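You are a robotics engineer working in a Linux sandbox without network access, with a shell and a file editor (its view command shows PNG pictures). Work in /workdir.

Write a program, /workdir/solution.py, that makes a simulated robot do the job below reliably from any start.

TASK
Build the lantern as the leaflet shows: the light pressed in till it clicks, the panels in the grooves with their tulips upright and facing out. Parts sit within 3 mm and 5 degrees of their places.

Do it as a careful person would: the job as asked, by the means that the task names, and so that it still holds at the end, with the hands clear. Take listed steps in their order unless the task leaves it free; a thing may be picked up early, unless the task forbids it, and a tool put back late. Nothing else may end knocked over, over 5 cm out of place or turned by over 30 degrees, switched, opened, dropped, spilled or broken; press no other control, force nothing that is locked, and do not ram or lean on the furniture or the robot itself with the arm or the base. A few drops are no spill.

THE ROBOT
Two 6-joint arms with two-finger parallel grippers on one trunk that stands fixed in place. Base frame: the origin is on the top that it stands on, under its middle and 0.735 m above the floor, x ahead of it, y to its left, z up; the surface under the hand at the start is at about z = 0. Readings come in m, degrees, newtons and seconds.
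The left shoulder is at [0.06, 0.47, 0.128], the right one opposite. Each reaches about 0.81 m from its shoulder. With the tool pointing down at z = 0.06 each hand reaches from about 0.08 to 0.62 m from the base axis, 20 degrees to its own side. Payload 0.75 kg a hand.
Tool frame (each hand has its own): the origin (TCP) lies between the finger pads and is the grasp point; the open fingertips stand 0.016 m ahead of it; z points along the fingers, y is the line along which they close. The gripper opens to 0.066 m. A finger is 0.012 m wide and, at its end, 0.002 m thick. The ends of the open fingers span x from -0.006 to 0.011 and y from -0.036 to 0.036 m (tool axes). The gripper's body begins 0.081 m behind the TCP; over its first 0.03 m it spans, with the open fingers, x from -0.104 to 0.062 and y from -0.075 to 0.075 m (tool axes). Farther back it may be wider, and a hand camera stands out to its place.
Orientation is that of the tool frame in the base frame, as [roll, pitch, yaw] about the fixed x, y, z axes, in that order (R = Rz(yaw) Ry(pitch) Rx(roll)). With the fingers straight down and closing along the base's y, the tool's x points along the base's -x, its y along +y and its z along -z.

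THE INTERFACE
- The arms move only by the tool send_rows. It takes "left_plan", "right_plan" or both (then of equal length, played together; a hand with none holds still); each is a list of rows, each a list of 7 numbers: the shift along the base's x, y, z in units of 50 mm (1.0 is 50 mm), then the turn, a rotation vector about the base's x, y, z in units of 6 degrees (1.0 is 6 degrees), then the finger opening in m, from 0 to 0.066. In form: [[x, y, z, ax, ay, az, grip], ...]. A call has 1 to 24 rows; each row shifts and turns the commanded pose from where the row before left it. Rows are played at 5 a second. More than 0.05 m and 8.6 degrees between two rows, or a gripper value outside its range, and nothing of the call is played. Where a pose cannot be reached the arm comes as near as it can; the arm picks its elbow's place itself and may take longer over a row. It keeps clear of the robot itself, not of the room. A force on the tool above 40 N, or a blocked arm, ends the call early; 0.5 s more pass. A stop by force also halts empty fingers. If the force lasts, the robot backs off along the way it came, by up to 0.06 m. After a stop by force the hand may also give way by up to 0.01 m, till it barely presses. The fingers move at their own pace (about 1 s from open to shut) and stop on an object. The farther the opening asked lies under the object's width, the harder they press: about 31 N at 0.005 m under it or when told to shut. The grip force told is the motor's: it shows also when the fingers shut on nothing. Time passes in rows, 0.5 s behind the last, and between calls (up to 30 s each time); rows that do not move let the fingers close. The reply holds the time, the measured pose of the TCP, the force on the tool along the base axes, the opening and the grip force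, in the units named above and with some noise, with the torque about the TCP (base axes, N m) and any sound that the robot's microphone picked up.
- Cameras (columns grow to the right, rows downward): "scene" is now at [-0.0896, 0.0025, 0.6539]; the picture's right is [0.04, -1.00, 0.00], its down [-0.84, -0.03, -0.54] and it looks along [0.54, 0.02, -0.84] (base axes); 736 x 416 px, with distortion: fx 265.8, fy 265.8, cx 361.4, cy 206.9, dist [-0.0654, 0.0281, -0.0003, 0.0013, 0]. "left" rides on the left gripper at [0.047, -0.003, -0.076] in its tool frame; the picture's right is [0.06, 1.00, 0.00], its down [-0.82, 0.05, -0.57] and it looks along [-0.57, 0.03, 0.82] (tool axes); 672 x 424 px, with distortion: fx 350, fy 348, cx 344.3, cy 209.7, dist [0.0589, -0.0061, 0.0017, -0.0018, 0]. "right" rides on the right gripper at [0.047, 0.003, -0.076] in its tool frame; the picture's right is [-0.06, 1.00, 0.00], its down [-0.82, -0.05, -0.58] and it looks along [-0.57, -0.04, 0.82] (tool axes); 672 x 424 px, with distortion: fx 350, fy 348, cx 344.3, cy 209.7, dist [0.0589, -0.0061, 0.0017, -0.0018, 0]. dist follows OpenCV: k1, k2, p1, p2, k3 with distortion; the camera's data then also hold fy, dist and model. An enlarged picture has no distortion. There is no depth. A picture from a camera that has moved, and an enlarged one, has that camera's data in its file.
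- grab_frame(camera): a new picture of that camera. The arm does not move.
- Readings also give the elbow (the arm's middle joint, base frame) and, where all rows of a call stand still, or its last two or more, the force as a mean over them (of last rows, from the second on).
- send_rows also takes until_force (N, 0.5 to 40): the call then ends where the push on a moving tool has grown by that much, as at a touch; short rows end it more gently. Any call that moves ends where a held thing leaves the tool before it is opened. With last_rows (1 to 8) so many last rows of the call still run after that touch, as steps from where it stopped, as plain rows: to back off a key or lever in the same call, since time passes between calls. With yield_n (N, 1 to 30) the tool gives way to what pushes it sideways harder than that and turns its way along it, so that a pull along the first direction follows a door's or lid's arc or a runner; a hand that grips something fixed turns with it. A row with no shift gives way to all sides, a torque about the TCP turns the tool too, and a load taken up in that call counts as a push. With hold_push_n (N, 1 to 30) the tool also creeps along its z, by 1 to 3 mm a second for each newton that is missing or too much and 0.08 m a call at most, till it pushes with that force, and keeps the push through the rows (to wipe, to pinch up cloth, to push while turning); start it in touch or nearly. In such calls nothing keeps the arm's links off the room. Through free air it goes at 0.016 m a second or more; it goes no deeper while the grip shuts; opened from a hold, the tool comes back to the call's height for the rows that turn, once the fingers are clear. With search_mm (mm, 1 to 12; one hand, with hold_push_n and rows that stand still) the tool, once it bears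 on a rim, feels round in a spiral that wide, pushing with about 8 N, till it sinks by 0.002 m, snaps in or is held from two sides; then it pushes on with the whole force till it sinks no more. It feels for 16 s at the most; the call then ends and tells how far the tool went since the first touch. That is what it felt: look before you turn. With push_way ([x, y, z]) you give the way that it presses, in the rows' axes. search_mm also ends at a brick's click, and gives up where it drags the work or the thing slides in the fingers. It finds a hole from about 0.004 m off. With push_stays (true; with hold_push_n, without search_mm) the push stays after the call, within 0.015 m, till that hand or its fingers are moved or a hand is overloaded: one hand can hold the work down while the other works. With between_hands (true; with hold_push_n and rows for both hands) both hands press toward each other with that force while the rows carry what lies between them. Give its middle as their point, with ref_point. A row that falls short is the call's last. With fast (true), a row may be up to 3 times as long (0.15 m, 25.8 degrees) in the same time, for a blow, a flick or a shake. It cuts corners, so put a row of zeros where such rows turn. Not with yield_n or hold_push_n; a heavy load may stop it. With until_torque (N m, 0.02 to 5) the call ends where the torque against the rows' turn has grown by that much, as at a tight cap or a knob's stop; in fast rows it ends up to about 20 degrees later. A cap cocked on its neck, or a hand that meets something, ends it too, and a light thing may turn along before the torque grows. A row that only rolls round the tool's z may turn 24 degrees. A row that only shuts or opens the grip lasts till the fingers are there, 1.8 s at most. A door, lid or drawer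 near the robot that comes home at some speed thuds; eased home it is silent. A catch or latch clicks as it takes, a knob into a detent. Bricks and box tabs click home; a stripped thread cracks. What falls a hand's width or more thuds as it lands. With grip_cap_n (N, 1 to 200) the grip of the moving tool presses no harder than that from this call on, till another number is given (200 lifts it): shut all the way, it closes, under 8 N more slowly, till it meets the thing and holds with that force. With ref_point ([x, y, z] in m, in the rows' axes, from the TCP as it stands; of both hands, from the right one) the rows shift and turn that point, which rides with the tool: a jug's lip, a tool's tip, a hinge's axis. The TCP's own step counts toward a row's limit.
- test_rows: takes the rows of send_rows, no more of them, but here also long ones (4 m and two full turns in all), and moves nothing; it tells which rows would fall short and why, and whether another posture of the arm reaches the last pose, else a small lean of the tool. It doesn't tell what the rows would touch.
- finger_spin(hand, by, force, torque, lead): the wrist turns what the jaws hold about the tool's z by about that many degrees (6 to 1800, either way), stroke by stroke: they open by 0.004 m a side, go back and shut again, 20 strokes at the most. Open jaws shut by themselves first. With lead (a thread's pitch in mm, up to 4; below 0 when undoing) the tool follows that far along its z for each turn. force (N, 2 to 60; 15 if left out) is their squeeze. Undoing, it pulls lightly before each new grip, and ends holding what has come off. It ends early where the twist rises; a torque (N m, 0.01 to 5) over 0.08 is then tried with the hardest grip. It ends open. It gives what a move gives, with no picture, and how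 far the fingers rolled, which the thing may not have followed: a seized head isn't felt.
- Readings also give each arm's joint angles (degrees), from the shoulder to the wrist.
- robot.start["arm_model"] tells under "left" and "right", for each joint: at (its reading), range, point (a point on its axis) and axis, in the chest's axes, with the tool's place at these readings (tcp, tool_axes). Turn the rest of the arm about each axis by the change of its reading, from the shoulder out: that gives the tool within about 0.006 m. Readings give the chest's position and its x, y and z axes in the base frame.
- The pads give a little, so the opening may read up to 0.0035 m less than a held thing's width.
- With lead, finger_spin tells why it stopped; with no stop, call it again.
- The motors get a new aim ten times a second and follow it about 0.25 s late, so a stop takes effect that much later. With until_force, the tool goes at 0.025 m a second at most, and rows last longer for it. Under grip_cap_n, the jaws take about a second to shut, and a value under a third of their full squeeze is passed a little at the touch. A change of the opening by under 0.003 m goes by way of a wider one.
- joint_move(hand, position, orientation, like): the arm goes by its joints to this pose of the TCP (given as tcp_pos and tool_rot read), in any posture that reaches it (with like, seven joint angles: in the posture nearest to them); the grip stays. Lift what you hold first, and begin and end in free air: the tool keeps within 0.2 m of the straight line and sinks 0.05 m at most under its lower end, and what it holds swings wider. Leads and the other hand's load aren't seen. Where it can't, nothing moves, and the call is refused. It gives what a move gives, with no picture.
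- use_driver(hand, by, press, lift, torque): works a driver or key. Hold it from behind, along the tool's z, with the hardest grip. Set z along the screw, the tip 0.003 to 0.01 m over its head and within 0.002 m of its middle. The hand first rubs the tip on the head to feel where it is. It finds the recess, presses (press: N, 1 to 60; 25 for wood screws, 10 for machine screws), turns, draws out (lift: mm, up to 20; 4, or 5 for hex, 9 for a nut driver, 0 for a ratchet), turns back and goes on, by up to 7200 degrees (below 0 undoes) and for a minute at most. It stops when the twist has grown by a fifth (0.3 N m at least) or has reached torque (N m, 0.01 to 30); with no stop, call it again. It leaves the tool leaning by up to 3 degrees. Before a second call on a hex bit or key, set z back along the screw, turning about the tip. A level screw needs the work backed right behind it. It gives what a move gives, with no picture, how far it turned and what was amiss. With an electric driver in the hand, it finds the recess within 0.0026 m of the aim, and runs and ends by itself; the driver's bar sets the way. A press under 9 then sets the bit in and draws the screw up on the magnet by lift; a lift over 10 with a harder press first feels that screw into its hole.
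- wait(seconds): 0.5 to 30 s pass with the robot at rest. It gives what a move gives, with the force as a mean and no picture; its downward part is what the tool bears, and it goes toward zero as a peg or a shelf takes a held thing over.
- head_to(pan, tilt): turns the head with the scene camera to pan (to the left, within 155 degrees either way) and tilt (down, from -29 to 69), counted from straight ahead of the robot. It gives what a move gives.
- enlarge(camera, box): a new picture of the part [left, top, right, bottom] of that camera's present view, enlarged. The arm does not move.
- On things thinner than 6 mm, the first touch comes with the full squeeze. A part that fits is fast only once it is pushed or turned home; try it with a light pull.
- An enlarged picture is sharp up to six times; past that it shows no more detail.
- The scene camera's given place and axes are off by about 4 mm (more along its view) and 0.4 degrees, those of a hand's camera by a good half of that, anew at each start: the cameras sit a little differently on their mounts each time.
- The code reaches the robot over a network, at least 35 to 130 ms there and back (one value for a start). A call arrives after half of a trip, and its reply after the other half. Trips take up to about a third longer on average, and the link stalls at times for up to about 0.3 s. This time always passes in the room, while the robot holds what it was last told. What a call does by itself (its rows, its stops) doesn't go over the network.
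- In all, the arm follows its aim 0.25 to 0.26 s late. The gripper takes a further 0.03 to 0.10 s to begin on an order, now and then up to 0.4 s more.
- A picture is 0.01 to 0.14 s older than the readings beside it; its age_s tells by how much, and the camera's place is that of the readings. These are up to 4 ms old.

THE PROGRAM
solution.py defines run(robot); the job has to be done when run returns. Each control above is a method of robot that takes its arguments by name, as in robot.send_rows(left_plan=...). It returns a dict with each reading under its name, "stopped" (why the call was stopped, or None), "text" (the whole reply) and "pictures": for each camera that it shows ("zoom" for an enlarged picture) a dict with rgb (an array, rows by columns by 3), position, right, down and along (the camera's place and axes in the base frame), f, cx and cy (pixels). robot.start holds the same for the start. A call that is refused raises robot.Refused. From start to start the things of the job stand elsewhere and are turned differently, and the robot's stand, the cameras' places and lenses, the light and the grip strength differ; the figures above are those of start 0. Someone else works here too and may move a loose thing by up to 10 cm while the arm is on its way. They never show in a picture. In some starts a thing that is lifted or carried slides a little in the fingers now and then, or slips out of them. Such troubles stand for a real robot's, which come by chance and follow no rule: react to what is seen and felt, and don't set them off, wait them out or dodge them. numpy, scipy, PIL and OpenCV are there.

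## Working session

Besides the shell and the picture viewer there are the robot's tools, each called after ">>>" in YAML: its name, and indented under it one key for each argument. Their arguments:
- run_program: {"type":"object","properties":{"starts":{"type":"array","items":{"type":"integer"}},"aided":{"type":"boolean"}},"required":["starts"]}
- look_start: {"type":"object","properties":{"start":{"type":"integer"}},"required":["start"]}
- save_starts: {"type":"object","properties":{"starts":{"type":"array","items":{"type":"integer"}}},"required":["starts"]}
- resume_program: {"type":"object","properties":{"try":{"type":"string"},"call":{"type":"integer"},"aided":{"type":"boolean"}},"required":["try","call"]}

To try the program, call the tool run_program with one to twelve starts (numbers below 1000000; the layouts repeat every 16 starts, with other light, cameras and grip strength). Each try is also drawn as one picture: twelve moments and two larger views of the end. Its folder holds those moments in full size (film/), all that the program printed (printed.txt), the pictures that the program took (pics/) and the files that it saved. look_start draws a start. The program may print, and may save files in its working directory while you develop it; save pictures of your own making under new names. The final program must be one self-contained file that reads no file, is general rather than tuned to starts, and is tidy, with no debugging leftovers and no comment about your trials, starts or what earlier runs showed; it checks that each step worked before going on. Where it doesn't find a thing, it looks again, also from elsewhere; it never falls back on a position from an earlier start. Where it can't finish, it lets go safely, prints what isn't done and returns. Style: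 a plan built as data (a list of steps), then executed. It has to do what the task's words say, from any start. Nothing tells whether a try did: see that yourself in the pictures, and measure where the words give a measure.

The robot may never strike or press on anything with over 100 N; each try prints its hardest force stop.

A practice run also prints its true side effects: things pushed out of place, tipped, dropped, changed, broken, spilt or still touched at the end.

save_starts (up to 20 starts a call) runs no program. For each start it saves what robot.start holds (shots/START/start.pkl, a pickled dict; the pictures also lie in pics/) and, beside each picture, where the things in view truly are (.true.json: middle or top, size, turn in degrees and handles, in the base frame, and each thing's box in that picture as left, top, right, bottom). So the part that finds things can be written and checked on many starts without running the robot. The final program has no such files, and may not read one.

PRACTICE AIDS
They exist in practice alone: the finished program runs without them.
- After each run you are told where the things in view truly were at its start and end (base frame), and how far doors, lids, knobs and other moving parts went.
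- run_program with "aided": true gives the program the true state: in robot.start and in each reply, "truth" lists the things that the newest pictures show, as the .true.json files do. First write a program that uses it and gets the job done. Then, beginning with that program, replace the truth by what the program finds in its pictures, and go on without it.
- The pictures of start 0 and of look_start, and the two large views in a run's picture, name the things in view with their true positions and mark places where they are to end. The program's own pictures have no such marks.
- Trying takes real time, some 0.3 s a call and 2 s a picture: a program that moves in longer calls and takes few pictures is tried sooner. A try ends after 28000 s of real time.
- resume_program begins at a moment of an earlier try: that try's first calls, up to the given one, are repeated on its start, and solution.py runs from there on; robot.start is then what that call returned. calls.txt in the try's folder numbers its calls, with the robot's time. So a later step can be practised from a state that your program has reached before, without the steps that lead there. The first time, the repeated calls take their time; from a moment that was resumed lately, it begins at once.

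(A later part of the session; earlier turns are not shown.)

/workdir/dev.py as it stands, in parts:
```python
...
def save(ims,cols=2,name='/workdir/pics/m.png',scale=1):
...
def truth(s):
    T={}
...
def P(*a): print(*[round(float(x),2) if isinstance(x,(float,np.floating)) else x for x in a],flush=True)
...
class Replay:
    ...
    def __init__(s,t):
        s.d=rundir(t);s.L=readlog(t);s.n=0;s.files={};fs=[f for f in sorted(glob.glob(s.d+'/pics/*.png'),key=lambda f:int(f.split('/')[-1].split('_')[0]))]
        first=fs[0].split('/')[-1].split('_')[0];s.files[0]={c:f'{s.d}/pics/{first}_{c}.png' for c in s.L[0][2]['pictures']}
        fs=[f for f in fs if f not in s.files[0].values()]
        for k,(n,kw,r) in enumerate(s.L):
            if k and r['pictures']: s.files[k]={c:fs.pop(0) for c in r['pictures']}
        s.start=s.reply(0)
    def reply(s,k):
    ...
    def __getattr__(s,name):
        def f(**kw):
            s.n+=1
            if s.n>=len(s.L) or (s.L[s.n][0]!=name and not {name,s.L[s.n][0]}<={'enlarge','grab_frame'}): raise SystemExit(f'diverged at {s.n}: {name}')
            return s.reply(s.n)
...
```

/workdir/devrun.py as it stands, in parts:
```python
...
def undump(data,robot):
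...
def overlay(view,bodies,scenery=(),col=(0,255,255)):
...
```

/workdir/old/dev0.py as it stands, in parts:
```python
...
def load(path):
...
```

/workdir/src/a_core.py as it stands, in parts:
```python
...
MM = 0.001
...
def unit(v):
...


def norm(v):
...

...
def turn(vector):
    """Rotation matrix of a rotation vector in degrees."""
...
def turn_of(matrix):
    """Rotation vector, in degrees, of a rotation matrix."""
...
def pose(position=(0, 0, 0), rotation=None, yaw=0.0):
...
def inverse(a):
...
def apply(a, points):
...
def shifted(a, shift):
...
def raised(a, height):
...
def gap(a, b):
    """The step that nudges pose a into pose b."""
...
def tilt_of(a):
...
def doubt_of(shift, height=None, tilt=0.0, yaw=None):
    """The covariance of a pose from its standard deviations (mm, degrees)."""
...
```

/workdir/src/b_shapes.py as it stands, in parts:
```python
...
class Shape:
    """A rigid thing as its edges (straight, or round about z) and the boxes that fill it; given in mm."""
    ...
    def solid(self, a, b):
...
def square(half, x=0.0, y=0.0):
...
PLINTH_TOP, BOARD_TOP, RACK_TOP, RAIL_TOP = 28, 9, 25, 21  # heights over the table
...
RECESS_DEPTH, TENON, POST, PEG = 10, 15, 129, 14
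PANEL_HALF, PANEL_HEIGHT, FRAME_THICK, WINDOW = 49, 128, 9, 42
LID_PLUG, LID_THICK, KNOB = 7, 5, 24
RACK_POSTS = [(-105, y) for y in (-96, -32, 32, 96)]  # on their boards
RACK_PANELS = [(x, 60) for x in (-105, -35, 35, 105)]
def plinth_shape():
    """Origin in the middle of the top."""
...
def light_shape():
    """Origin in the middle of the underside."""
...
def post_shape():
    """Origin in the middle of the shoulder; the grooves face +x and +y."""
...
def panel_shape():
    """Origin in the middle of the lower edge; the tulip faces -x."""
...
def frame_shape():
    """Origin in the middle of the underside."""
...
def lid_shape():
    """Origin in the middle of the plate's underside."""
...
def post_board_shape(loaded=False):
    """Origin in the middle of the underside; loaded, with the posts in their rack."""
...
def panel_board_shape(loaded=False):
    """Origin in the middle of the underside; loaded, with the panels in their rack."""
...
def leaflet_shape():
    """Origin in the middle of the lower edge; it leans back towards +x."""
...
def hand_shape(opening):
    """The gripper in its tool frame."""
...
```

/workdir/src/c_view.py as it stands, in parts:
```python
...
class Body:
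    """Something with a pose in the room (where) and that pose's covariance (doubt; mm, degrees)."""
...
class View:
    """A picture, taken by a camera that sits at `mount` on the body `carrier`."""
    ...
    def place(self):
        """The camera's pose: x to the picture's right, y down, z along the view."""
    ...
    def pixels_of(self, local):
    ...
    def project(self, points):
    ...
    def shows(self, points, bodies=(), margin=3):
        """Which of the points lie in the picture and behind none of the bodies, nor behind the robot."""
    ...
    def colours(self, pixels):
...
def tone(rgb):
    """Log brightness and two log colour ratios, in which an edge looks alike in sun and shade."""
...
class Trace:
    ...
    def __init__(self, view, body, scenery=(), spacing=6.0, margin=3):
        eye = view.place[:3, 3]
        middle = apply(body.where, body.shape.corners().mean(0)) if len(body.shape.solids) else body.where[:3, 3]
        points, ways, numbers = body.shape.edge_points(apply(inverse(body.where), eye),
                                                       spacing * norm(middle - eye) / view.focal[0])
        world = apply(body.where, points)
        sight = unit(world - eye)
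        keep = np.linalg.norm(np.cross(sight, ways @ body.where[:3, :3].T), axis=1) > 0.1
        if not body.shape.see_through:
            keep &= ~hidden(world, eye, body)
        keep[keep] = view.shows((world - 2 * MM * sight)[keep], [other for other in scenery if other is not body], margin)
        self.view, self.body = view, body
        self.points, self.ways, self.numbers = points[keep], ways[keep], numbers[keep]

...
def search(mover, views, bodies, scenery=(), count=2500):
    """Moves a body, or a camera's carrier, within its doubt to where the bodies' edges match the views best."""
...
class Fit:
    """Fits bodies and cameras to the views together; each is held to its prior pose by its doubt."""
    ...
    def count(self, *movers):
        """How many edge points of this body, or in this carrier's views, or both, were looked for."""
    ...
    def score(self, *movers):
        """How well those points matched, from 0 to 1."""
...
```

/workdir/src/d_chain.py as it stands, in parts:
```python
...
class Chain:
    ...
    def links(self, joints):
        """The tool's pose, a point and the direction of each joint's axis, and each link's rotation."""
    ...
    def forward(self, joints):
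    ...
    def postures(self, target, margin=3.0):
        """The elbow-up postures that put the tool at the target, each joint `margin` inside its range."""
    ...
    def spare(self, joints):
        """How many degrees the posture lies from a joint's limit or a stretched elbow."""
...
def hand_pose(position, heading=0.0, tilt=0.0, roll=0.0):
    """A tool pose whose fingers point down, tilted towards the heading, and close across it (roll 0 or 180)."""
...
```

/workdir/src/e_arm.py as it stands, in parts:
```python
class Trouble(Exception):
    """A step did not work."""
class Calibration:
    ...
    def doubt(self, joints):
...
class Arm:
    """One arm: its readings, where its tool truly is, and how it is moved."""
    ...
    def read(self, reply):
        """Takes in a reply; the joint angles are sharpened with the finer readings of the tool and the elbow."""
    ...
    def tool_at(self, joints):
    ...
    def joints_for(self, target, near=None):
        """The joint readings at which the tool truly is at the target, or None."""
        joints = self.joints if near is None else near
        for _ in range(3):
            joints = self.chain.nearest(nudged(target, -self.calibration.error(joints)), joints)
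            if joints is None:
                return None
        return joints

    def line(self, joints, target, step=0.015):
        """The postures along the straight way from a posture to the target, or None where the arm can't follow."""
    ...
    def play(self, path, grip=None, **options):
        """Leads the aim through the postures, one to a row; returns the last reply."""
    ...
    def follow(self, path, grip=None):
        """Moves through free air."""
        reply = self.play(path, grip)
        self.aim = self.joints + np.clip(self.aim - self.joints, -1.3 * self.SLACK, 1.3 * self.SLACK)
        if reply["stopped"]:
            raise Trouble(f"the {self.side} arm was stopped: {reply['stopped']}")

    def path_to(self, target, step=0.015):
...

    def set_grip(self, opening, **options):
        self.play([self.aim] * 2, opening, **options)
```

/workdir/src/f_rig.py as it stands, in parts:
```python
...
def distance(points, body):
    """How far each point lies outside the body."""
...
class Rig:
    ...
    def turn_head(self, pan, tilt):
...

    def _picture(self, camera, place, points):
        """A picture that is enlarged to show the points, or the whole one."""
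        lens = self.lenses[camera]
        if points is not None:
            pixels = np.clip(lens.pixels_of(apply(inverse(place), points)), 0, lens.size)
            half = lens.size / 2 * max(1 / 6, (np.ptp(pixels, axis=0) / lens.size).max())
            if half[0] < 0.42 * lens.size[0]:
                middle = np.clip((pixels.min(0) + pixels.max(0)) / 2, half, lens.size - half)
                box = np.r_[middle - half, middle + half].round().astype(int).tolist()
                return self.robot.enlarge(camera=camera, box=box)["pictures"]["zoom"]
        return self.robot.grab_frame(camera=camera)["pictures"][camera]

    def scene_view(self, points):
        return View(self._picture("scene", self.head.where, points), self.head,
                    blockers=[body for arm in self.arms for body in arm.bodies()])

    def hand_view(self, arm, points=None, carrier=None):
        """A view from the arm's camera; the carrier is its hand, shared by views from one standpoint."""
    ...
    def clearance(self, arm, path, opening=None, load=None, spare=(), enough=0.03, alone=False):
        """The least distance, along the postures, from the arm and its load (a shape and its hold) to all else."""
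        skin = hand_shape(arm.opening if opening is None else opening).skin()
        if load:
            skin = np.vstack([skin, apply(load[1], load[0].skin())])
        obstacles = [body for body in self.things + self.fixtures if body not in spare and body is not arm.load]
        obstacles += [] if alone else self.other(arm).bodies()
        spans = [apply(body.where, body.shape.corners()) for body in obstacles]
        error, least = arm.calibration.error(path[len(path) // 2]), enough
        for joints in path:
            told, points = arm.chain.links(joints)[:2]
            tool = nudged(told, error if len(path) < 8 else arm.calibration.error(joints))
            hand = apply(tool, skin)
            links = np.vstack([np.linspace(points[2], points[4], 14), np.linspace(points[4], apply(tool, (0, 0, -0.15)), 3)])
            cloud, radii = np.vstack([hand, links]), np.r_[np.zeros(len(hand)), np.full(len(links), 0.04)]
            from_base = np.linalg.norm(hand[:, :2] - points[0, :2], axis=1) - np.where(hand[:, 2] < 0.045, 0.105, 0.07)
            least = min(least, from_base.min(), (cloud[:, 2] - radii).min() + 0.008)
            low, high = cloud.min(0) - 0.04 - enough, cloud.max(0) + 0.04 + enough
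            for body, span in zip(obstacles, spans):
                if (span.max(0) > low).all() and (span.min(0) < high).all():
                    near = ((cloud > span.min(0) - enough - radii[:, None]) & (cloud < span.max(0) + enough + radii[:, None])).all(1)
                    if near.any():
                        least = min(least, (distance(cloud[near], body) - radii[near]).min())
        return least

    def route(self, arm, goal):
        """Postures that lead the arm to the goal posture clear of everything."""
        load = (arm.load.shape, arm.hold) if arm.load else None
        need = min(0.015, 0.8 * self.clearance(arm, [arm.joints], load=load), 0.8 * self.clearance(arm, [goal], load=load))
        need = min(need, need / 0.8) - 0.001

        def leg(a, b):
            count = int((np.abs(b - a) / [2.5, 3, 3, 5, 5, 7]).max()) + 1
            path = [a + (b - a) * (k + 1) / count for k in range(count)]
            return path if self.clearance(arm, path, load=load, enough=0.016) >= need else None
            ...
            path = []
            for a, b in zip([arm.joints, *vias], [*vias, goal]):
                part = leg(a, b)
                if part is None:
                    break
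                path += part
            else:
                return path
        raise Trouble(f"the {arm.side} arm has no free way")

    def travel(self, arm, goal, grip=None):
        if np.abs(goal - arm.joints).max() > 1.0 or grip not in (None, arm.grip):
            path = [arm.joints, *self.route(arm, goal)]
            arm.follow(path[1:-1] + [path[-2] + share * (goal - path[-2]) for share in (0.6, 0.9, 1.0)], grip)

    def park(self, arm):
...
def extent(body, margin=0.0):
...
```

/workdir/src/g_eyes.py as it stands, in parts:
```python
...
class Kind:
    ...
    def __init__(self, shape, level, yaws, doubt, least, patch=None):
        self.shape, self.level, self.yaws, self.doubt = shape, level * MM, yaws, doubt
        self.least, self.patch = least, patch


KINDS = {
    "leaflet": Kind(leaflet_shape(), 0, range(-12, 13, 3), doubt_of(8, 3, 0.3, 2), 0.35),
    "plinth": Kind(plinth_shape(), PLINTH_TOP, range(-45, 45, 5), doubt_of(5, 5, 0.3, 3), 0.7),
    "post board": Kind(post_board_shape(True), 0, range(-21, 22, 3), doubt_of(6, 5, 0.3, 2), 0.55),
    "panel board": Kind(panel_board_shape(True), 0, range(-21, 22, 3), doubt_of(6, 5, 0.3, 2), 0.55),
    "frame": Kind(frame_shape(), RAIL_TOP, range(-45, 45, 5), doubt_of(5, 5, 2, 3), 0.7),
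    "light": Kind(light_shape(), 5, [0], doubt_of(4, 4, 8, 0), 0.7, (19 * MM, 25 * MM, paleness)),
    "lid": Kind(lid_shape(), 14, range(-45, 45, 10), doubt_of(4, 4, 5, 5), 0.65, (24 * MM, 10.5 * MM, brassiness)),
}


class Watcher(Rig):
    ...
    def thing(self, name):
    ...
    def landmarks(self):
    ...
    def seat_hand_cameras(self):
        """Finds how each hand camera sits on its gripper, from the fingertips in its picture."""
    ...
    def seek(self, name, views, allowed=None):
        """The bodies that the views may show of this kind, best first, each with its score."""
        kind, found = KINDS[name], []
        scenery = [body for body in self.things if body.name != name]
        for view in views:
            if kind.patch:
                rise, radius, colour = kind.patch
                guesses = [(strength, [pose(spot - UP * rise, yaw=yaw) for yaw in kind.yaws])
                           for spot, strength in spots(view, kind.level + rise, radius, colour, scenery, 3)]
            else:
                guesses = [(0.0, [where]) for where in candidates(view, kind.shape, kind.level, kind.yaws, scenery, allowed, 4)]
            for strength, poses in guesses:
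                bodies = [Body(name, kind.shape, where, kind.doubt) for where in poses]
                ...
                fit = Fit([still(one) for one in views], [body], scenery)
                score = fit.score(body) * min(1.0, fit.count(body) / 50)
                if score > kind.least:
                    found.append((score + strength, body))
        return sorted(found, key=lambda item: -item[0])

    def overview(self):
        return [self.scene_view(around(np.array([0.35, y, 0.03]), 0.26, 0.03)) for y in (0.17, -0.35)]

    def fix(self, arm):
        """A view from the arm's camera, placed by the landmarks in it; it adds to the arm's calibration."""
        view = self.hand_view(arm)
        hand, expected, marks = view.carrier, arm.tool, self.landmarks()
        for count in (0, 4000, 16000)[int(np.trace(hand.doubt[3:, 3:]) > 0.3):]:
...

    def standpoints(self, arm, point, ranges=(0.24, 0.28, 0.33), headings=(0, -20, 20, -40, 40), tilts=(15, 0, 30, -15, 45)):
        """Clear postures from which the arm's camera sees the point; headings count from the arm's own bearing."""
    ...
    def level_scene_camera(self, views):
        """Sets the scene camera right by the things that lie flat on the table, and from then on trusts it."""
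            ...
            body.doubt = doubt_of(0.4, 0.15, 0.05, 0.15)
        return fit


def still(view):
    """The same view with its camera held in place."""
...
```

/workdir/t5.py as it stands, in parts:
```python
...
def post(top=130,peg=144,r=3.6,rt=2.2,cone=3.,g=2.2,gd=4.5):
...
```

View /workdir/pics/m.png

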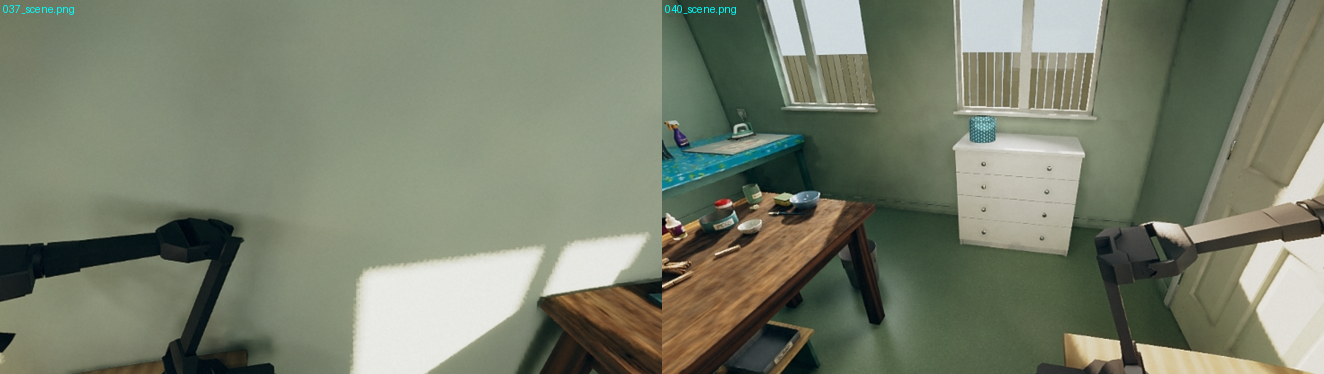

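```bash
cd /workdir
python3 - <<'EOF'
s=open('/workdir/src/g_eyes.py').read()
s=s.replace('''    def overview(self):''','''    def find_walls(self, view):
        """Takes the table's right and far edges for walls."""
        for yaw, along in ((-90, np.linspace(0.15, 0.6, 24)), (0, np.r_[-0.56:-0.44:12j, 0.3:0.5:12j])):
            out = np.arange(0.54, 0.9, 2 * MM)
            grid = apply(pose(yaw=yaw), np.stack(np.meshgrid(out, along, [0.0]), -1)[:, :, 0])
            wood = tone(view.colours(view.project(grid)))[..., 1:].sum(2)
            wall = Shape()
            wall.solid((out[4 + np.median(wood[:, :-8] - wood[:, 8:], axis=0).argmax()] / MM, -2000, -100), (2000, 2000, 2000))
            self.fixtures.append(Body("wall", wall, pose(yaw=yaw)))

    def overview(self):''')
s=s.replace('''                if score > kind.least:
''','''                if score > kind.least and all(norm(body.where[:2, 3] - other.where[:2, 3]) > 0.03
                                              for other in scenery if "board" not in other.name):
''')
open('/workdir/src/g_eyes.py','w').write(s)
s=open('/workdir/src/f_rig.py').read()
s=s.replace('''            told, points = arm.chain.links(joints)[:2]
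''','''            told, points, _, rotations = arm.chain.links(joints)
''')
s=s.replace('''            hand = apply(tool, skin)
''','''            hand = np.vstack([apply(tool, skin), apply(pose(points[1], rotations[1]), Arm.ELBOW)])
''')
s=s.replace('''            least = min(least, from_base.min(),''','''            least = min(least, np.maximum(from_base, hand[:, 2] - 0.17).min(),''')
open('/workdir/src/f_rig.py','w').write(s)
s=open('/workdir/src/e_arm.py').read()
s=s.replace('''    SLACK =''','''    ELBOW = np.array(list(itertools.product((-15, 80), (-58, 58), (320,)))) * MM  # its corners on the upper arm
    SLACK =''')
open('/workdir/src/e_arm.py','w').write(s)
EOF
cat > t9.py <<'EOF'
from dev import *
ims=[]
for t in sys.argv[1:]:
    R=Replay(t);f=glob.glob(R.d+'/state_*.pkl')[0];n=int(f.split('_')[-1][:-4]);rig=undump(open(f,'rb').read(),R)
    pic=lambda k:list(R.reply(k)['pictures'].values())[0]
    rig.things=[b for b in rig.things if b.name!='frame']
    Z=[View(pic(k),rig.head) for k in(n-2,n-1,n)];h0=rig.head.where
    F=rig.level_scene_camera(Z);print(t,gap(h0,rig.head.where),np.sqrt(np.diag(F.doubt(rig.head))))
    for b in rig.things[1:4]: P(b.name,b.where[:3,3]/MM,turn_of(b.where),F.score(b))
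    rig.find_walls(View(pic(n-3),rig.head));print([b.shape.solids[0,0,0] for b in rig.fixtures[1:]])
    fr=rig.seek('frame',Z[1:2])[0][1];rig.things.append(fr);fr.doubt=doubt_of(1,tilt=.3);P('frame',fr.where[:3,3]/MM,turn_of(fr.where))
    for k in range(n+1,len(R.L)):
        if R.L[k][0]=='grab_frame':
            arm=rig.arms[R.L[k][1]['camera']=='right'];[a.read(R.L[k-1][2]) for a in rig.arms];R.n=k-1
            e=arm.tool;c=len(arm.calibration.joints);t0=time.time();sd=np.sqrt(np.diag(arm.calibration.doubt(arm.joints)));v=rig.fix(arm);t0=time.time()-t0
            F=Fit([still(v)],[Body(m.name,m.shape,m.where) for m in rig.landmarks()],rig.things)
            P(arm.side,len(arm.calibration.joints)-c,F.score(),F.count(),'err',gap(arm.chain.forward(arm.joints),v.carrier.where),'innov',gap(e,v.carrier.where),sd,t0)
            ims.append(overlay(v,rig.landmarks(),rig.things))
save(ims[:6],3,scale=.7)
EOF
python3 t9.py 009_start16 009_start17 009_start30
```

```text
009_start16 [-0.52  0.97 -7.98 -0.2  -0.14  0.04] [3.8  3.99 0.57 0.05 0.06 0.38]
plinth [312.31 -75.17  28.  ] [-0.01 -0.   -0.24] 0.91
post board [363.6  205.49  -0.  ] [ 0.03 -0.   -0.04] 0.79
panel board [ 360.96 -354.93    0.  ] [-0.01  0.01  0.05] 0.73
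[np.float64(0.6920000000000002), np.float64(0.7420000000000002)]
frame [407.93 204.66  22.12] [ 0.02  0.03 -0.14]
left 1 0.8 806 err [-6.41 -2.02 -0.58 -2.36  0.87  0.36] innov [-6.41 -2.02 -0.58 -2.36  0.87  0.36] [11.48 11.48 14.13  3.18  3.16  3.4 ] 0.52
left 1 0.8 526 err [-7.63  1.15 -2.01 -1.39  1.78  0.86] innov [-1.08 -0.58 -1.69  0.28 -0.01  0.16] [3.28 2.22 2.65 0.69 0.62 0.55] 0.23
left 1 0.82 693 err [-4.44  0.34  2.02 -1.68  1.78  1.28] innov [ 1.   -0.06  0.59  0.03  0.08  0.1 ] [2.25 1.71 2.22 0.48 0.47 0.42] 0.21
right 1 0.75 549 err [-0.68 -1.99  1.49 -3.98 -1.41 -3.79] innov [-0.68 -1.99  1.49 -3.98 -1.41 -3.79] [11.21 10.7  12.19  2.74  3.48  3.46] 0.45
right 1 0.78 444 err [ 3.51  3.93  2.82  0.38 -3.29 -2.53] innov [-0.08  1.45 -0.88  0.63 -0.24  0.13] [3.43 3.06 2.52 0.83 0.71 0.62] 0.2
right 1 0.88 537 err [-1.72  1.78 -2.04 -0.88 -1.55 -1.56] innov [ 0.48 -1.45 -1.35  0.3  -0.19 -0.09] [2.39 1.96 1.89 0.49 0.53 0.45] 0.21
009_start17 [-0.29 -0.71 -3.44  0.24 -0.08 -0.05] [3.79 3.92 0.49 0.06 0.07 0.4 ]
plinth [217.03 -24.54  28.  ] [-0.   -0.01 -0.14] 0.89
post board [267.68 255.6    0.01] [ 0.   -0.   -0.08] 0.78
panel board [ 266.23 -303.97   -0.01] [-0.01  0.02  0.16] 0.73
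[np.float64(0.6400000000000001), np.float64(0.6480000000000001)]
frame [313.43 256.12  20.72] [ 0.42 -0.19  0.09]
left 1 0.77 695 err [-0.04 -3.39  0.47 -0.96 -1.84  2.19] innov [-0.04 -3.39  0.47 -0.96 -1.84  2.19] [10.78 10.98 12.13  3.26  2.99  3.47] 0.43
left 1 0.81 599 err [-5.52 -6.55  0.73 -2.43 -0.45  1.36] innov [-2.67 -1.69 -1.35 -0.07 -0.31 -0.08] [3.45 2.42 2.51 0.79 0.71 0.59] 0.23
left 1 0.83 696 err [-3.49 -5.89  2.52 -1.63 -0.18  1.56] innov [ 0.83 -0.2   0.76  0.1   0.15  0.03] [2.76 2.05 2.37 0.52 0.5  0.47] 0.22
right 1 0.73 620 err [-0.28  1.19 -0.98 -0.98 -1.12 -0.97] innov [-0.28  1.19 -0.98 -0.98 -1.12 -0.97] [10.77 10.79 11.17  3.19  3.18  3.37] 0.48
right 1 0.71 383 err [ 2.79  1.23 -2.05 -0.33 -0.91 -1.25] innov [ 3.22 -0.75 -1.88 -0.75 -0.16 -0.62] [3.26 2.73 2.43 0.81 0.77 0.67] 0.19
right 1 0.76 823 err [ 1.14  0.06 -2.33 -0.39 -0.21 -1.22] innov [-0.34 -0.21  0.23  0.09  0.3  -0.22] [2.11 1.85 1.64 0.5  0.53 0.46] 0.22
009_start30 [ 0.82  0.36 -1.81 -0.01  0.21  0.  ] [3.8  3.99 0.59 0.05 0.06 0.38]
plinth [315.13 -76.33  28.01] [-0.01 -0.   -0.44] 0.9
post board [367.48 204.09  -0.01] [ 0.02 -0.01 -0.26] 0.78
panel board [ 363.03 -356.3     0.  ] [ 0.01  0.01 -0.22] 0.7
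[np.float64(0.6940000000000002), np.float64(0.7440000000000002)]
frame [412.44 203.41  21.08] [ 0.08  0.04 -0.29]
left 1 0.81 742 err [ 0.13  2.03 -0.35 -1.36  1.81  1.37] innov [ 0.13  2.03 -0.35 -1.36  1.81  1.37] [11.53 11.52 14.17  3.15  3.19  3.4 ] 0.51
left 1 0.82 517 err [ 1.6   5.13 -0.26 -0.72  2.06  2.03] innov [-1.29  0.47  1.3  -0.26  0.04  0.12] [3.3  2.26 2.69 0.69 0.62 0.55] 0.21
left 1 0.83 622 err [ 1.99  2.7   1.72 -0.75  2.69  1.74] innov [-2.22 -1.93 -0.09  0.1   0.54 -0.26] [2.2  1.71 2.19 0.48 0.47 0.42] 0.21
right 1 0.76 581 err [-8.92  2.36 -1.56  1.09 -1.28 -2.37] innov [-8.92  2.36 -1.56  1.09 -1.28 -2.37] [11.24 10.75 12.23  2.73  3.49  3.46] 0.4
right 1 0.78 471 err [-6.65  2.38 -0.32  1.87  0.63 -2.27] innov [ 0.76  4.3   0.96 -0.37  0.35 -0.09] [3.42 3.06 2.53 0.83 0.71 0.62] 0.2
right 1 0.88 519 err [-3.92  1.55  2.41  1.83  0.8  -2.73] innov [ 2.24 -0.51 -0.21  0.04  0.26 -0.2 ] [2.35 1.96 1.87 0.49 0.52 0.45] 0.2
```

View /workdir/pics/m.png

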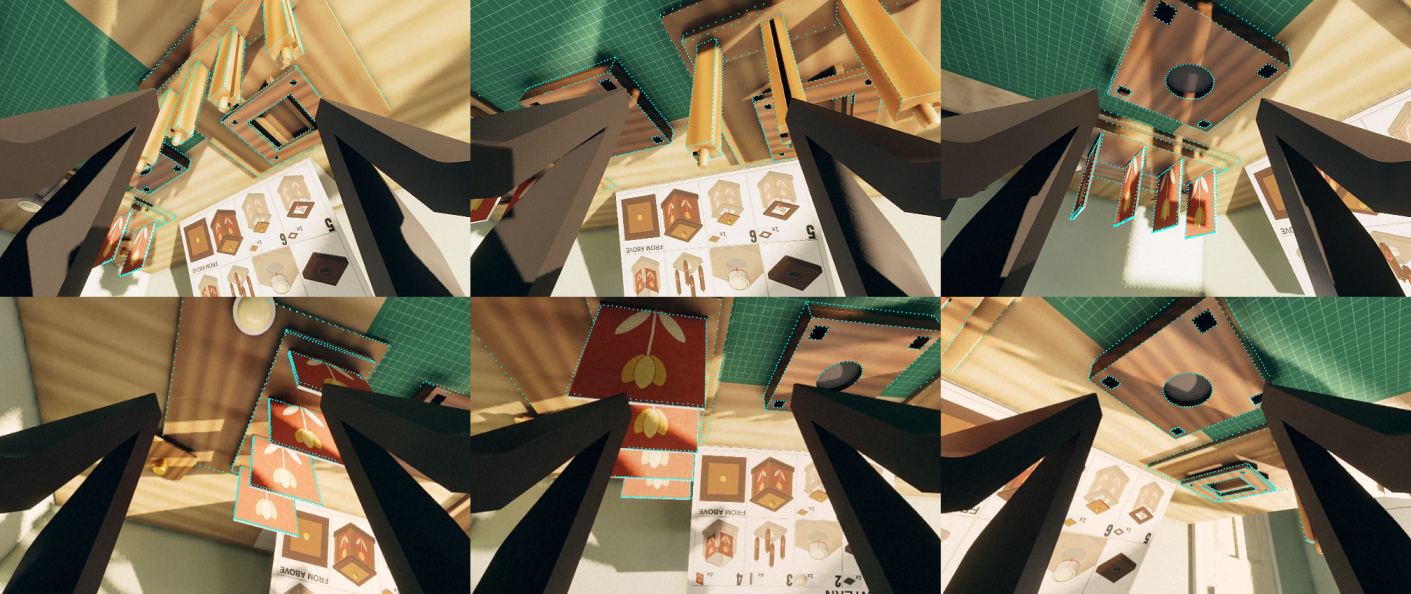

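```bash
cd /workdir && python3 - <<'EOF'
s=open('/workdir/src/g_eyes.py').read()
s=s.replace('''        return fit


def still(view):''','''
    def observe(self, targets, arms=(), focus=None, views=()):
        """Fits the targets to new pictures from the scene camera and the given arms; returns each one's score."""
        focus = np.vstack([extent(body, 0.015) for body in targets]) if focus is None else focus
        views = [*views, self.scene_view(focus)]
        for arm in arms:
            views.append(self.fix(arm, targets))
            if self.window(arm.side, views[-1].place, focus):
                views.append(self.hand_view(arm, focus, views[-1].carrier))
        priors = {body: body.where for body in targets}
        for body in targets:
            if np.trace(body.doubt) > 2:
                search(body, views, [body], self.things)
        marks = [mark if mark.name == "plinth" else Body(mark.name, mark.shape, mark.where, mark.doubt)
                 for mark in self.landmarks() if mark not in targets]
        self.views, self.fit = views, Fit(views, [*targets, *marks], self.things, priors)
        scores = [self.fit.score(body) * min(1.0, self.fit.count(body) / 40) for body in targets]
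        for body, score in zip(targets, scores):
            if score > SEEN:
                body.doubt = 4 * self.fit.doubt(body) + doubt_of(0.3, tilt=0.15)
            else:
                body.where = priors[body]
        return scores

    def look_from(self, arm, point, **choices):
        """Takes the arm to where its camera sees the point; tells whether there is such a place."""
        for joints in itertools.islice(self.standpoints(arm, point, **choices), 3):
            if self.route(arm, joints):
                self.travel(arm, joints)
                return True
        return False

    def survey(self):
        """Finds what stands on the table, and learns how the arms' readings err."""
        for arm in self.arms:
            outward = np.sign(arm.chain.shoulder[1])
            arm.move(shifted(arm.tool, [-0.015, 0.05 * outward, max(0.0, 0.26 - arm.tool[2, 3])]), 0.03)
            self.park(arm)
        self.turn_head(0, 55)
        self.seat_hand_cameras()
        self.find_walls(self.lenses["scene"])
        left, right = self.overview()
        for name, views in (("leaflet", [self.lenses["scene"]]), ("plinth", [left, right]),
                            ("post board", [left]), ("panel board", [right])):
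            found = self.seek(name, views) or self.seek(name, [self.scene_view(None), *self.overview()])
            if not found:
                raise Trouble(f"the {name} is nowhere to be seen")
            self.things.append(found[0][1])
        plinth, post_board, panel_board = self.things[1:]
        close = [self.scene_view(extent(body, 0.01)) for body in self.things[1:]]
        self.level_scene_camera(close)
        for name, views in (("frame", close[1:2]), ("lid", [left, right]), ("light", [left, right])):
            self.adopt(name, views)
        for arm, board in zip(self.arms, (post_board, panel_board)):
            outward, views = np.sign(arm.chain.shoulder[1]), []
            for share, ranges, headings in ((0.5, (0.33, 0.3, 0.27), (30 * outward, 0)), (1.0, (0.26, 0.22, 0.3), (0, 20, -20)),
                                            (0.0, (0.33, 0.3, 0.36), (0, -20 * outward, 20 * outward))):
                point = (1 - share) * board.where[:3, 3] + share * plinth.where[:3, 3]
                if self.look_from(arm, point + (share == 0) * np.array([-0.04, 0, 0.05]), ranges=ranges, headings=headings):
                    views.append(self.fix(arm))
            self.park(arm)
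            self.single_out(board, views)

    def adopt(self, name, views, arms=()):
        """Seeks a loose thing in the views and checks it in a closer look; returns it, or None."""
        self.things = [body for body in self.things if body.name != name]
        for _, body in self.seek(name, views)[:3]:
            self.things.append(body)
            if self.observe([body], arms)[0] > KINDS[name].least and all(KINDS[name].suits(view, body) for view in views):
                return body
            self.things.remove(body)
        return None

    def single_out(self, board, views):
        """Makes each post or panel in a board's rack a thing of its own."""
        if board.name == "post board":
            board.shape = post_board_shape()
            parts = [Body("post", post_shape(), board.where @ pose(np.array([x, y, RACK_TOP]) * MM),
                          doubt_of(1, 0.3, 0.3, 1.5)) for x, y in RACK_POSTS]
        else:
            board.shape = panel_board_shape()
            parts = [Body("panel", panel_shape(), board.where @ pose(np.array([x, y, BOARD_TOP]) * MM, turn([0, 3, 0])),
                          np.diag([0.7, 1.0, 0.3, 0.2, 1.0, 0.4]) ** 2) for x, y in RACK_PANELS]
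        self.things += parts
        for _ in range(2):
            self.observe(parts, views=views)
            for part in parts:
                part.where = (by_grooves if part.name == "post" else by_tulip)(part, self.views, self.things)


def face_tones(body, points, normal, views, scenery):
    """For each view that faces these points of a body (mm; rows of points), the tones of the rows that it shows."""
    world = apply(body.where, points * MM)
    for view in views:
        sight = unit(view.place[:3, 3] - world.mean((0, 1)))
        facing = sight @ body.where[:3, :3] @ normal
        shown = view.shows(world.reshape(-1, 3) + 2 * MM * sight, scenery).reshape(world.shape[:2]).all(1)
        if facing > 0.15 and shown.sum() > 3:
            yield facing * shown.mean(), tone(view.colours(view.project(world[shown])))


def by_grooves(post, views, scenery):
    """The post's pose, turned by quarters so that its grooves lie where the pictures show dark lines."""
    strip = np.array([[(10, y, z) for y in (-6, -1.2, 0, 1.2, 6)] for z in np.linspace(12, POST - 8, 16)])
    evidence = np.zeros(4)
    for k in range(4):
        quarter = turn([0, 0, 90 * k])
        for weight, tones in face_tones(post, strip @ quarter.T, quarter[:, 0], views, scenery):
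            dip = np.median(tones[:, [0, 4], 0].min(1) - tones[:, 1:4, 0].min(1))
            evidence[k] += weight * np.clip(dip / 0.08 - 1, -1, 1)
    return post.where @ pose(yaw=90 * (evidence + np.roll(evidence, -1)).argmax())


def by_tulip(panel, views, scenery):
    """The panel's pose, turned by half if the pictures show its red face on the other side."""
    patch = np.array([[(-1.5, y, z)] for y in (-40, -30, 30, 40) for z in np.linspace(70, PANEL_HEIGHT - 6, 6)])
    evidence = 0.0
    for side in (1, -1):
        for weight, tones in face_tones(panel, patch * [side, 1, 1], [-side, 0, 0], views, scenery):
            evidence += side * weight * np.clip(np.median(tones[..., 1]) / 0.13 - 1, -1, 1)
    return panel.where @ pose(yaw=180 * (evidence < 0))


def still(view):''')
s=s.replace('''        self.least, self.patch = least, patch

''','''        self.least, self.patch = least, patch

    def suits(self, view, body):
        """Whether the body has its telling colour, as far as the view shows it."""
        if self.patch is None:
            return True
        rise, radius, colour, least = self.patch
        points = apply(body.where, [(x, y, rise) for x, y in square(0.55 * radius) + square(0.3 * radius)])
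        shown = view.shows(points)
        return not shown.all() or np.median(colour(tone(view.colours(view.project(points))))) > least


SEEN = 0.55  # the score from which a fitted shape counts as seen''')
s=s.replace("paleness))","paleness, 2.0))").replace("brassiness))","brassiness, 0.6))").replace("rise, radius, colour = kind.patch","rise, radius, colour, _ = kind.patch")
s=s.replace("def fix(self, arm):","def fix(self, arm, without=()):").replace("view.carrier, arm.tool, self.landmarks()","view.carrier, arm.tool, [mark for mark in self.landmarks() if mark not in without]")
open('/workdir/src/g_eyes.py','w').write(s)

s=open('/workdir/src/c_view.py').read()
s=s.replace("[other for other in scenery if other is not body], margin)","[other for other in scenery if other.shape is not body.shape], margin)")
open('/workdir/src/c_view.py','w').write(s)

s=open('/workdir/src/f_rig.py').read()
a=s.index('    def _picture(');b=s.index('    def scene_view')
s=s[:a]+'''    def window(self, camera, place, points):
        """The part of a camera's picture that shows the points, or None if that is most of it."""
        lens = self.lenses[camera]
        pixels = np.clip(lens.pixels_of(apply(inverse(place), points)), 0, lens.size)
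        half = lens.size / 2 * max(1 / 6, (np.ptp(pixels, axis=0) / lens.size).max())
        middle = np.clip((pixels.min(0) + pixels.max(0)) / 2, half, lens.size - half)
        return np.r_[middle - half, middle + half].round().astype(int).tolist() if half[0] < 0.36 * lens.size[0] else None

    def _picture(self, camera, place, points):
        box = None if points is None else self.window(camera, place, points)
        if box:
            return self.robot.enlarge(camera=camera, box=box)["pictures"]["zoom"]
        return self.robot.grab_frame(camera=camera)["pictures"][camera]

'''+s[b:]
s=s.replace('''        raise Trouble(f"the {arm.side} arm has no free way")
''','''        return None
''').replace('clear of everything."""','clear of everything, or None."""')
s=s.replace('''            path = [arm.joints, *self.route(arm, goal)]
''','''            path = [arm.joints, *(self.route(arm, goal) or ())]
            if len(path) < 2:
                raise Trouble(f"the {arm.side} arm has no free way")
''')
open('/workdir/src/f_rig.py','w').write(s)

s=open('/workdir/src/e_arm.py').read()
s=s.replace('''    def set_grip(''','''    def settle(self, target, point=(0, 0, 0), tolerance=0.5, tries=5):
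        """Works the joints onto the target against their friction, till the point (tool axes) is within tolerance (mm)."""
        goal = self.path_to(target)[-1]
        for _ in range(tries):
            tool = self.tool
            if norm(apply(tool, point) - apply(target, point)) < tolerance * MM and norm(gap(tool, target)[3:]) < 0.6:
                return
            miss, lead = goal - self.joints, self.aim - self.joints
            way = np.sign(miss)
            aim = np.where(np.abs(miss) > 0.03, goal + way * np.maximum(way * lead, 0.6 * self.SLACK), self.joints + 0.5 * lead)
            if self.play([aim])["stopped"]:
                raise Trouble(f"the {self.side} arm met something")

    def set_grip(''')
s=s.replace('''        self.aim = self.joints + np.clip(self.aim - self.joints, -1.3 * self.SLACK, 1.3 * self.SLACK)
''','')
open('/workdir/src/e_arm.py','w').write(s)
EOF
cat > src/h_plan.py <<'EOF'

# ---------------------------------------------------------------- choosing grips
class Handling:
    """How a kind of part is handled (mm): its grips, each a cost and a tool pose in the part's axes; its width in
    the fingers; their opening on the way in and out; how far it is lifted off, and lowered into its place."""

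    def __init__(self, grips, width, opening, lift, lower):
        self.grips = grips
        self.width, self.opening, self.lift, self.lower = width * MM, opening * MM, lift * MM, lower * MM


def grip_at(point, heading, tilt, roll, depth=0.0):
    """The tool pose that has the point (mm) between the middles of the pads, depth (mm) nearer the tips than the TCP."""
    return hand_pose(np.array(point) * MM, heading, tilt, roll) @ pose(np.array([-3, 0, -depth]) * MM)


ROUND, QUARTERS, ROLLS = range(0, 360, 15), (0, 90, 180, 270), (0, 180)
HANDLING = {
    "light": Handling([(tilt / 15, grip_at((0, 0, 13), heading, tilt, roll, 12))
                       for heading in ROUND for tilt, roll in ((0, 0), (15, 0), (15, 180), (30, 0), (30, 180), (45, 0))],
                      50, 66, 30, 30),
    "post": Handling([(abs(tilt - 50) / 15 + (height - 70) / 25, grip_at((0, 0, height), heading, tilt, roll, 5))
                      for heading in QUARTERS for tilt in (30, 40, 45, 50, 55, 60) for height in (70, 85, 100, 115)
                      for roll in ROLLS], 20, 40, 35, 35),
    "panel": Handling([(tilt / 25 + abs(along) / 40, grip_at((0, along * np.sign(heading), PANEL_HEIGHT - 14), heading, tilt, roll, 6))
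                       for heading in (90, -90) for tilt in (0, 10, 20, 30, 35, 40, 45, 50) for along in (0, 12, 22)
                       for roll in ROLLS], 3, 22, 30, POST + 8),
    "frame": Handling([(tilt / 30, pose(yaw=side) @ grip_at((0, (WINDOW + 70) / 2, FRAME_THICK / 2), heading, tilt, roll, 6))
                       for side in QUARTERS for heading in (0, 180) for tilt in (0, 10, 20, 30, 40, 50) for roll in ROLLS],
                      70 - WINDOW, 44, 25, PEG + 15),
    "lid": Handling([(tilt / 20, grip_at((0, 0, LID_THICK + 17), heading, tilt, roll, 8))
                     for heading in ROUND for tilt, roll in ((0, 0), (15, 0), (15, 180), (30, 0), (45, 0))],
                    21, 42, 30, LID_PLUG + 20),
}
BACK = 0.04  # how far the open hand comes in, and leaves, along its fingers


class Move:
    """One way to move a part: the arm, its grip, the goal, and the postures at both ends."""

    def __init__(self, cost, arm, grip, goal, start, end):
        self.cost, self.arm, self.grip, self.goal, self.start, self.end = cost, arm, grip, goal, start, end


def backed(tool, far=BACK):
    return tool @ pose((0, 0, -far))


class Planner(Watcher):
    """Finds grips with which an arm can take a part and put it down without touching anything else."""

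    @staticmethod
    def posture(arm, tool, rise):
        """The posture for a tool pose and its strain, if the arm can also hold that pose raised by `rise`."""
        ends = [arm.joints_for(where, np.array([0, 0, 90, 0, 60, 0])) if arm.chain.postures(where, 0) else None
                for where in (tool, raised(tool, rise))]
        if any(joints is None or arm.chain.spare(joints) < 4 or joints[4] < 12 for joints in ends):
            return None, np.inf
        return ends[0], max(8 / arm.chain.spare(q) + (18 / q[4]) ** 2 + (q[3] / 90) ** 2 + (q[5] / 150) ** 2 for q in ends)

    def room(self, arm, part, grip, joints, rise, seat=()):
        """The clearance of a hand that comes in open to the posture, and of the hand with the part above it."""
        handling, tool = HANDLING[part.name], arm.tool_at(joints)
        inward, upward = arm.line(joints, backed(tool)), arm.line(joints, raised(tool, rise))
        if inward is None or upward is None:
            return -1.0
        return min(self.clearance(arm, [joints, *inward], handling.opening, spare=[part, *seat], enough=0.012, alone=True),
                   self.clearance(arm, upward, handling.width, spare=[part, *seat], enough=0.012, alone=True))

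    def moves(self, part, goals, arms=None, where=None, seat=(), lift=None, lower=None):
        """The ways to take the part from where it is to one of the goals, cheapest first."""
        handling, options = HANDLING[part.name], []
        where = part.where if where is None else where
        lift, lower = lift or handling.lift, lower or handling.lower
        body = Body(part.name, part.shape, np.eye(4))
        skin = hand_shape(handling.opening).skin()
        for arm, (cost, grip) in itertools.product(arms or self.arms, handling.grips):
            start, strain = self.posture(arm, where @ grip, lift)
            if start is not None and distance(apply(grip, skin[skin[:, 2] < -0.06]), body).min() > 0.008:
                for goal in goals:
                    end, more = self.posture(arm, goal @ grip, lower)
                    if end is not None:
                        options.append(Move(cost + 0.5 * strain + more, arm, grip, goal, start, end))
        rooms, ready = {}, []
        under = [thing for thing in self.things if "board" in thing.name]
        for move in sorted(options, key=lambda option: option.cost):
            while ready and ready[0].cost < move.cost:
                yield ready.pop(0)
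            if id(move.start) not in rooms:
                rooms[id(move.start)] = self.room(move.arm, part, move.grip, move.start, lift)
            room = rooms[id(move.start)]
            if room > 3 * MM:
                room = min(room, self.room(move.arm, part, move.grip, move.end, lower, seat))
            if room > 3 * MM:
                move.cost += (0.012 / room - 1) * 0.7
                ready = sorted(ready + [move], key=lambda option: option.cost)
        yield from ready

EOF
sed -i '/under = \[thing/d' src/h_plan.py
cat > synth.py <<'EOF'
from dev import *
class Fake:
    def __init__(s,k): s.start=pickle.load(open(f'/workdir/shots/{k%16}/start.pkl','rb'))
EXTRA={8:{'puck light':[{'centre':[.53,-.263,.019],'yaw':0}]},3:{'lantern lid':[{'centre':[.525,-.43,.027],'yaw':-30}]}}
def synth(k,cls=None):
    rig=(cls or Planner)(Fake(k));T=truth(k);T={**EXTRA.get(k,{}),**T};pl=T['lantern plinth'][0]['centre'];d=doubt_of(.3)
    add=lambda n,sh,w:rig.things.append(Body(n,sh,w,d))
    add('leaflet',leaflet_shape(),pose([pl[0]+.21,T['lantern leaflet'][0]['centre'][1],0]))
    add('plinth',plinth_shape(),pose([*pl[:2],.028]))
    b=pose([pl[0]+.05,pl[1]+.28,0]);add('post board',post_board_shape(),b)
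    for (x,y),yaw in zip(RACK_POSTS,(-90,180,0,0)): add('post',post_shape(),b@pose(np.array([x,y,25])*MM,yaw=yaw))
    pb=T['panel board'][0];b=pose([*pb['centre'][:2],0],yaw=pb['yaw']+90);add('panel board',panel_board_shape(),b)
    for (x,y) in RACK_PANELS: add('panel',panel_shape(),b@pose(np.array([x,y,9])*MM,turn([0,3,0])))
    add('frame',frame_shape(),pose([pl[0]+.095,pl[1]+.28,.021]))
    t=T['puck light'][0];add('light',light_shape(),pose(np.array(t['centre'])-[0,0,.014]))
    t=T['lantern lid'][0];add('lid',lid_shape(),pose(np.array(t['centre'])-[0,0,.011],yaw=t['yaw']))
    for yaw,o in((-90,.615-pl[1]),(0,pl[0]+.43)):
        w=Shape();w.solid((o/MM,-2000,-100),(2000,2000,2000));rig.fixtures.append(Body('wall',w,pose(yaw=yaw)))
    for a in rig.arms: a.joints=a.aim=np.array([5.0,-22,85,0,105,0])
    return rig
def show(m,part):
    if m is None: return 'NONE'
    t=m.goal@m.grip;z=t[:3,2]
    return '%s c%.1f t%d%s h%d @%d,%d'%(m.arm.side[0],m.cost,round(180-tilt_of(t)),'r' if t[2,0]>0.01 else '',np.degrees(np.arctan2(z[1],z[0])),abs(m.grip[1,3])/MM,m.grip[2,3]/MM)
if __name__=='__main__':
  for k in map(int,sys.argv[1:]):
    rig=synth(k);pl=rig.thing('plinth');W=pl.where;o=[];t0=time.time()
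    def do(part,goals,seat=()):
        m=next(rig.moves(part,goals,seat=seat),None);o.append(part.name[:2]+' '+show(m,part));part.where=m.goal if m else goals[0]
    do(rig.thing('light'),[W@pose((0,0,-.01),yaw=y) for y in ROUND],[pl])
    posts=[b for b in rig.things if b.name=='post']
    for p,yaw in zip(posts,(90,0,180,-90)): do(p,[W@pose(yaw=yaw)@pose((-.055,-.055,0))])
    for p,yaw in zip([b for b in rig.things if b.name=='panel'],(-90,180,0,90)): do(p,[W@pose(yaw=yaw)@pose((-.055,0,0))])
    do(rig.thing('frame'),[W@pose((0,0,.129),yaw=y) for y in QUARTERS])
    do(rig.thing('lid'),[W@pose((0,0,.138),yaw=y) for y in QUARTERS])
    print(k,' | '.join(o),'%.0fs'%(time.time()-t0),flush=True)
EOF
export OMP_NUM_THREADS=1; (python3 synth.py 0 1 12 > o1.txt 2>&1 & python3 synth.py 8 14 7 > o2.txt 2>&1; wait); cat o1.txt o2.txt
```

```text
0 li r c0.9 t0 h59 @2,25 | po r c2.9 t30r h-90 @0,72 | po l c2.1 t45 h-90 @1,75 | po l c1.5 t50r h0 @0,70 | po l c1.8 t45r h0 @5,71 | pa r c2.5 t30 h0 @0,120 | pa r c2.0 t20 h90 @0,120 | pa r c0.8 t0 h90 @2,120 | pa r c1.0 t0 h180 @3,120 | fr l c2.8 t20 h-90 @56,11 | li r c0.6 t0 h44 @2,30 7s
1 li r c4.2 t15 h74 @0,25 | po l c2.2 t45r h-90 @0,71 | po l c2.6 t40 h-90 @0,75 | po l c1.7 t50r h0 @0,70 | po l c3.6 t30 h-90 @0,105 | pa NONE | pa r c1.8 t10 h90 @1,120 | pa r c0.9 t0 h90 @2,120 | pa r c1.1 t0 h180 @3,120 | fr l c1.4 t0 h180 @56,10 | li r c0.6 t0 h59 @1,30 8s
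12 li r c1.1 t0 h59 @1,25 | po l c2.1 t50r h0 @5,70 | po l c2.0 t50r h-90 @5,70 | po l c1.4 t50r h0 @0,70 | po l c1.5 t45r h0 @5,71 | pa r c4.5 t45 h0 @9,120 | pa r c2.5 t30 h90 @0,120 | pa r c1.3 t10 h90 @1,120 | pa r c1.5 t0 h180 @3,120 | fr l c1.5 t0 h180 @56,10 | li r c1.4 t0 h59 @2,30 7s
8 li r c1.3 t0 h59 @0,25 | po l c1.6 t50r h0 @5,70 | po l c1.9 t45r h0 @0,71 | po l c1.4 t50r h0 @0,70 | po l c1.1 t50r h0 @5,70 | pa NONE | pa r c3.2 t35 h90 @0,120 | pa r c1.9 t20 h90 @0,120 | pa r c2.6 t20 h0 @0,120 | fr l c1.3 t0 h89 @56,10 | li r c1.7 t15 h59 @0,30 5s
14 li r c0.7 t0 h59 @2,25 | po r c2.9 t30r h-90 @0,72 | po l c2.1 t45 h-90 @1,75 | po l c1.5 t50r h0 @0,70 | po l c1.8 t45r h0 @5,71 | pa r c2.5 t30 h0 @0,120 | pa r c2.0 t20 h90 @0,120 | pa r c0.8 t0 h90 @2,120 | pa r c1.0 t0 h180 @3,120 | fr l c2.8 t20 h-90 @56,11 | li r c0.7 t0 h75 @2,30 5s
7 li r c0.6 t0 h59 @2,25 | po r c2.9 t30r h-90 @0,72 | po l c2.1 t45 h-90 @1,75 | po l c1.5 t50r h0 @0,70 | po l c1.8 t45r h0 @5,71 | pa r c2.5 t30 h0 @0,120 | pa r c2.0 t20 h90 @0,120 | pa r c0.8 t0 h90 @2,120 | pa r c1.0 t0 h180 @3,120 | fr l c2.8 t20 h-90 @56,11 | li r c0.6 t0 h44 @2,30 5s
```

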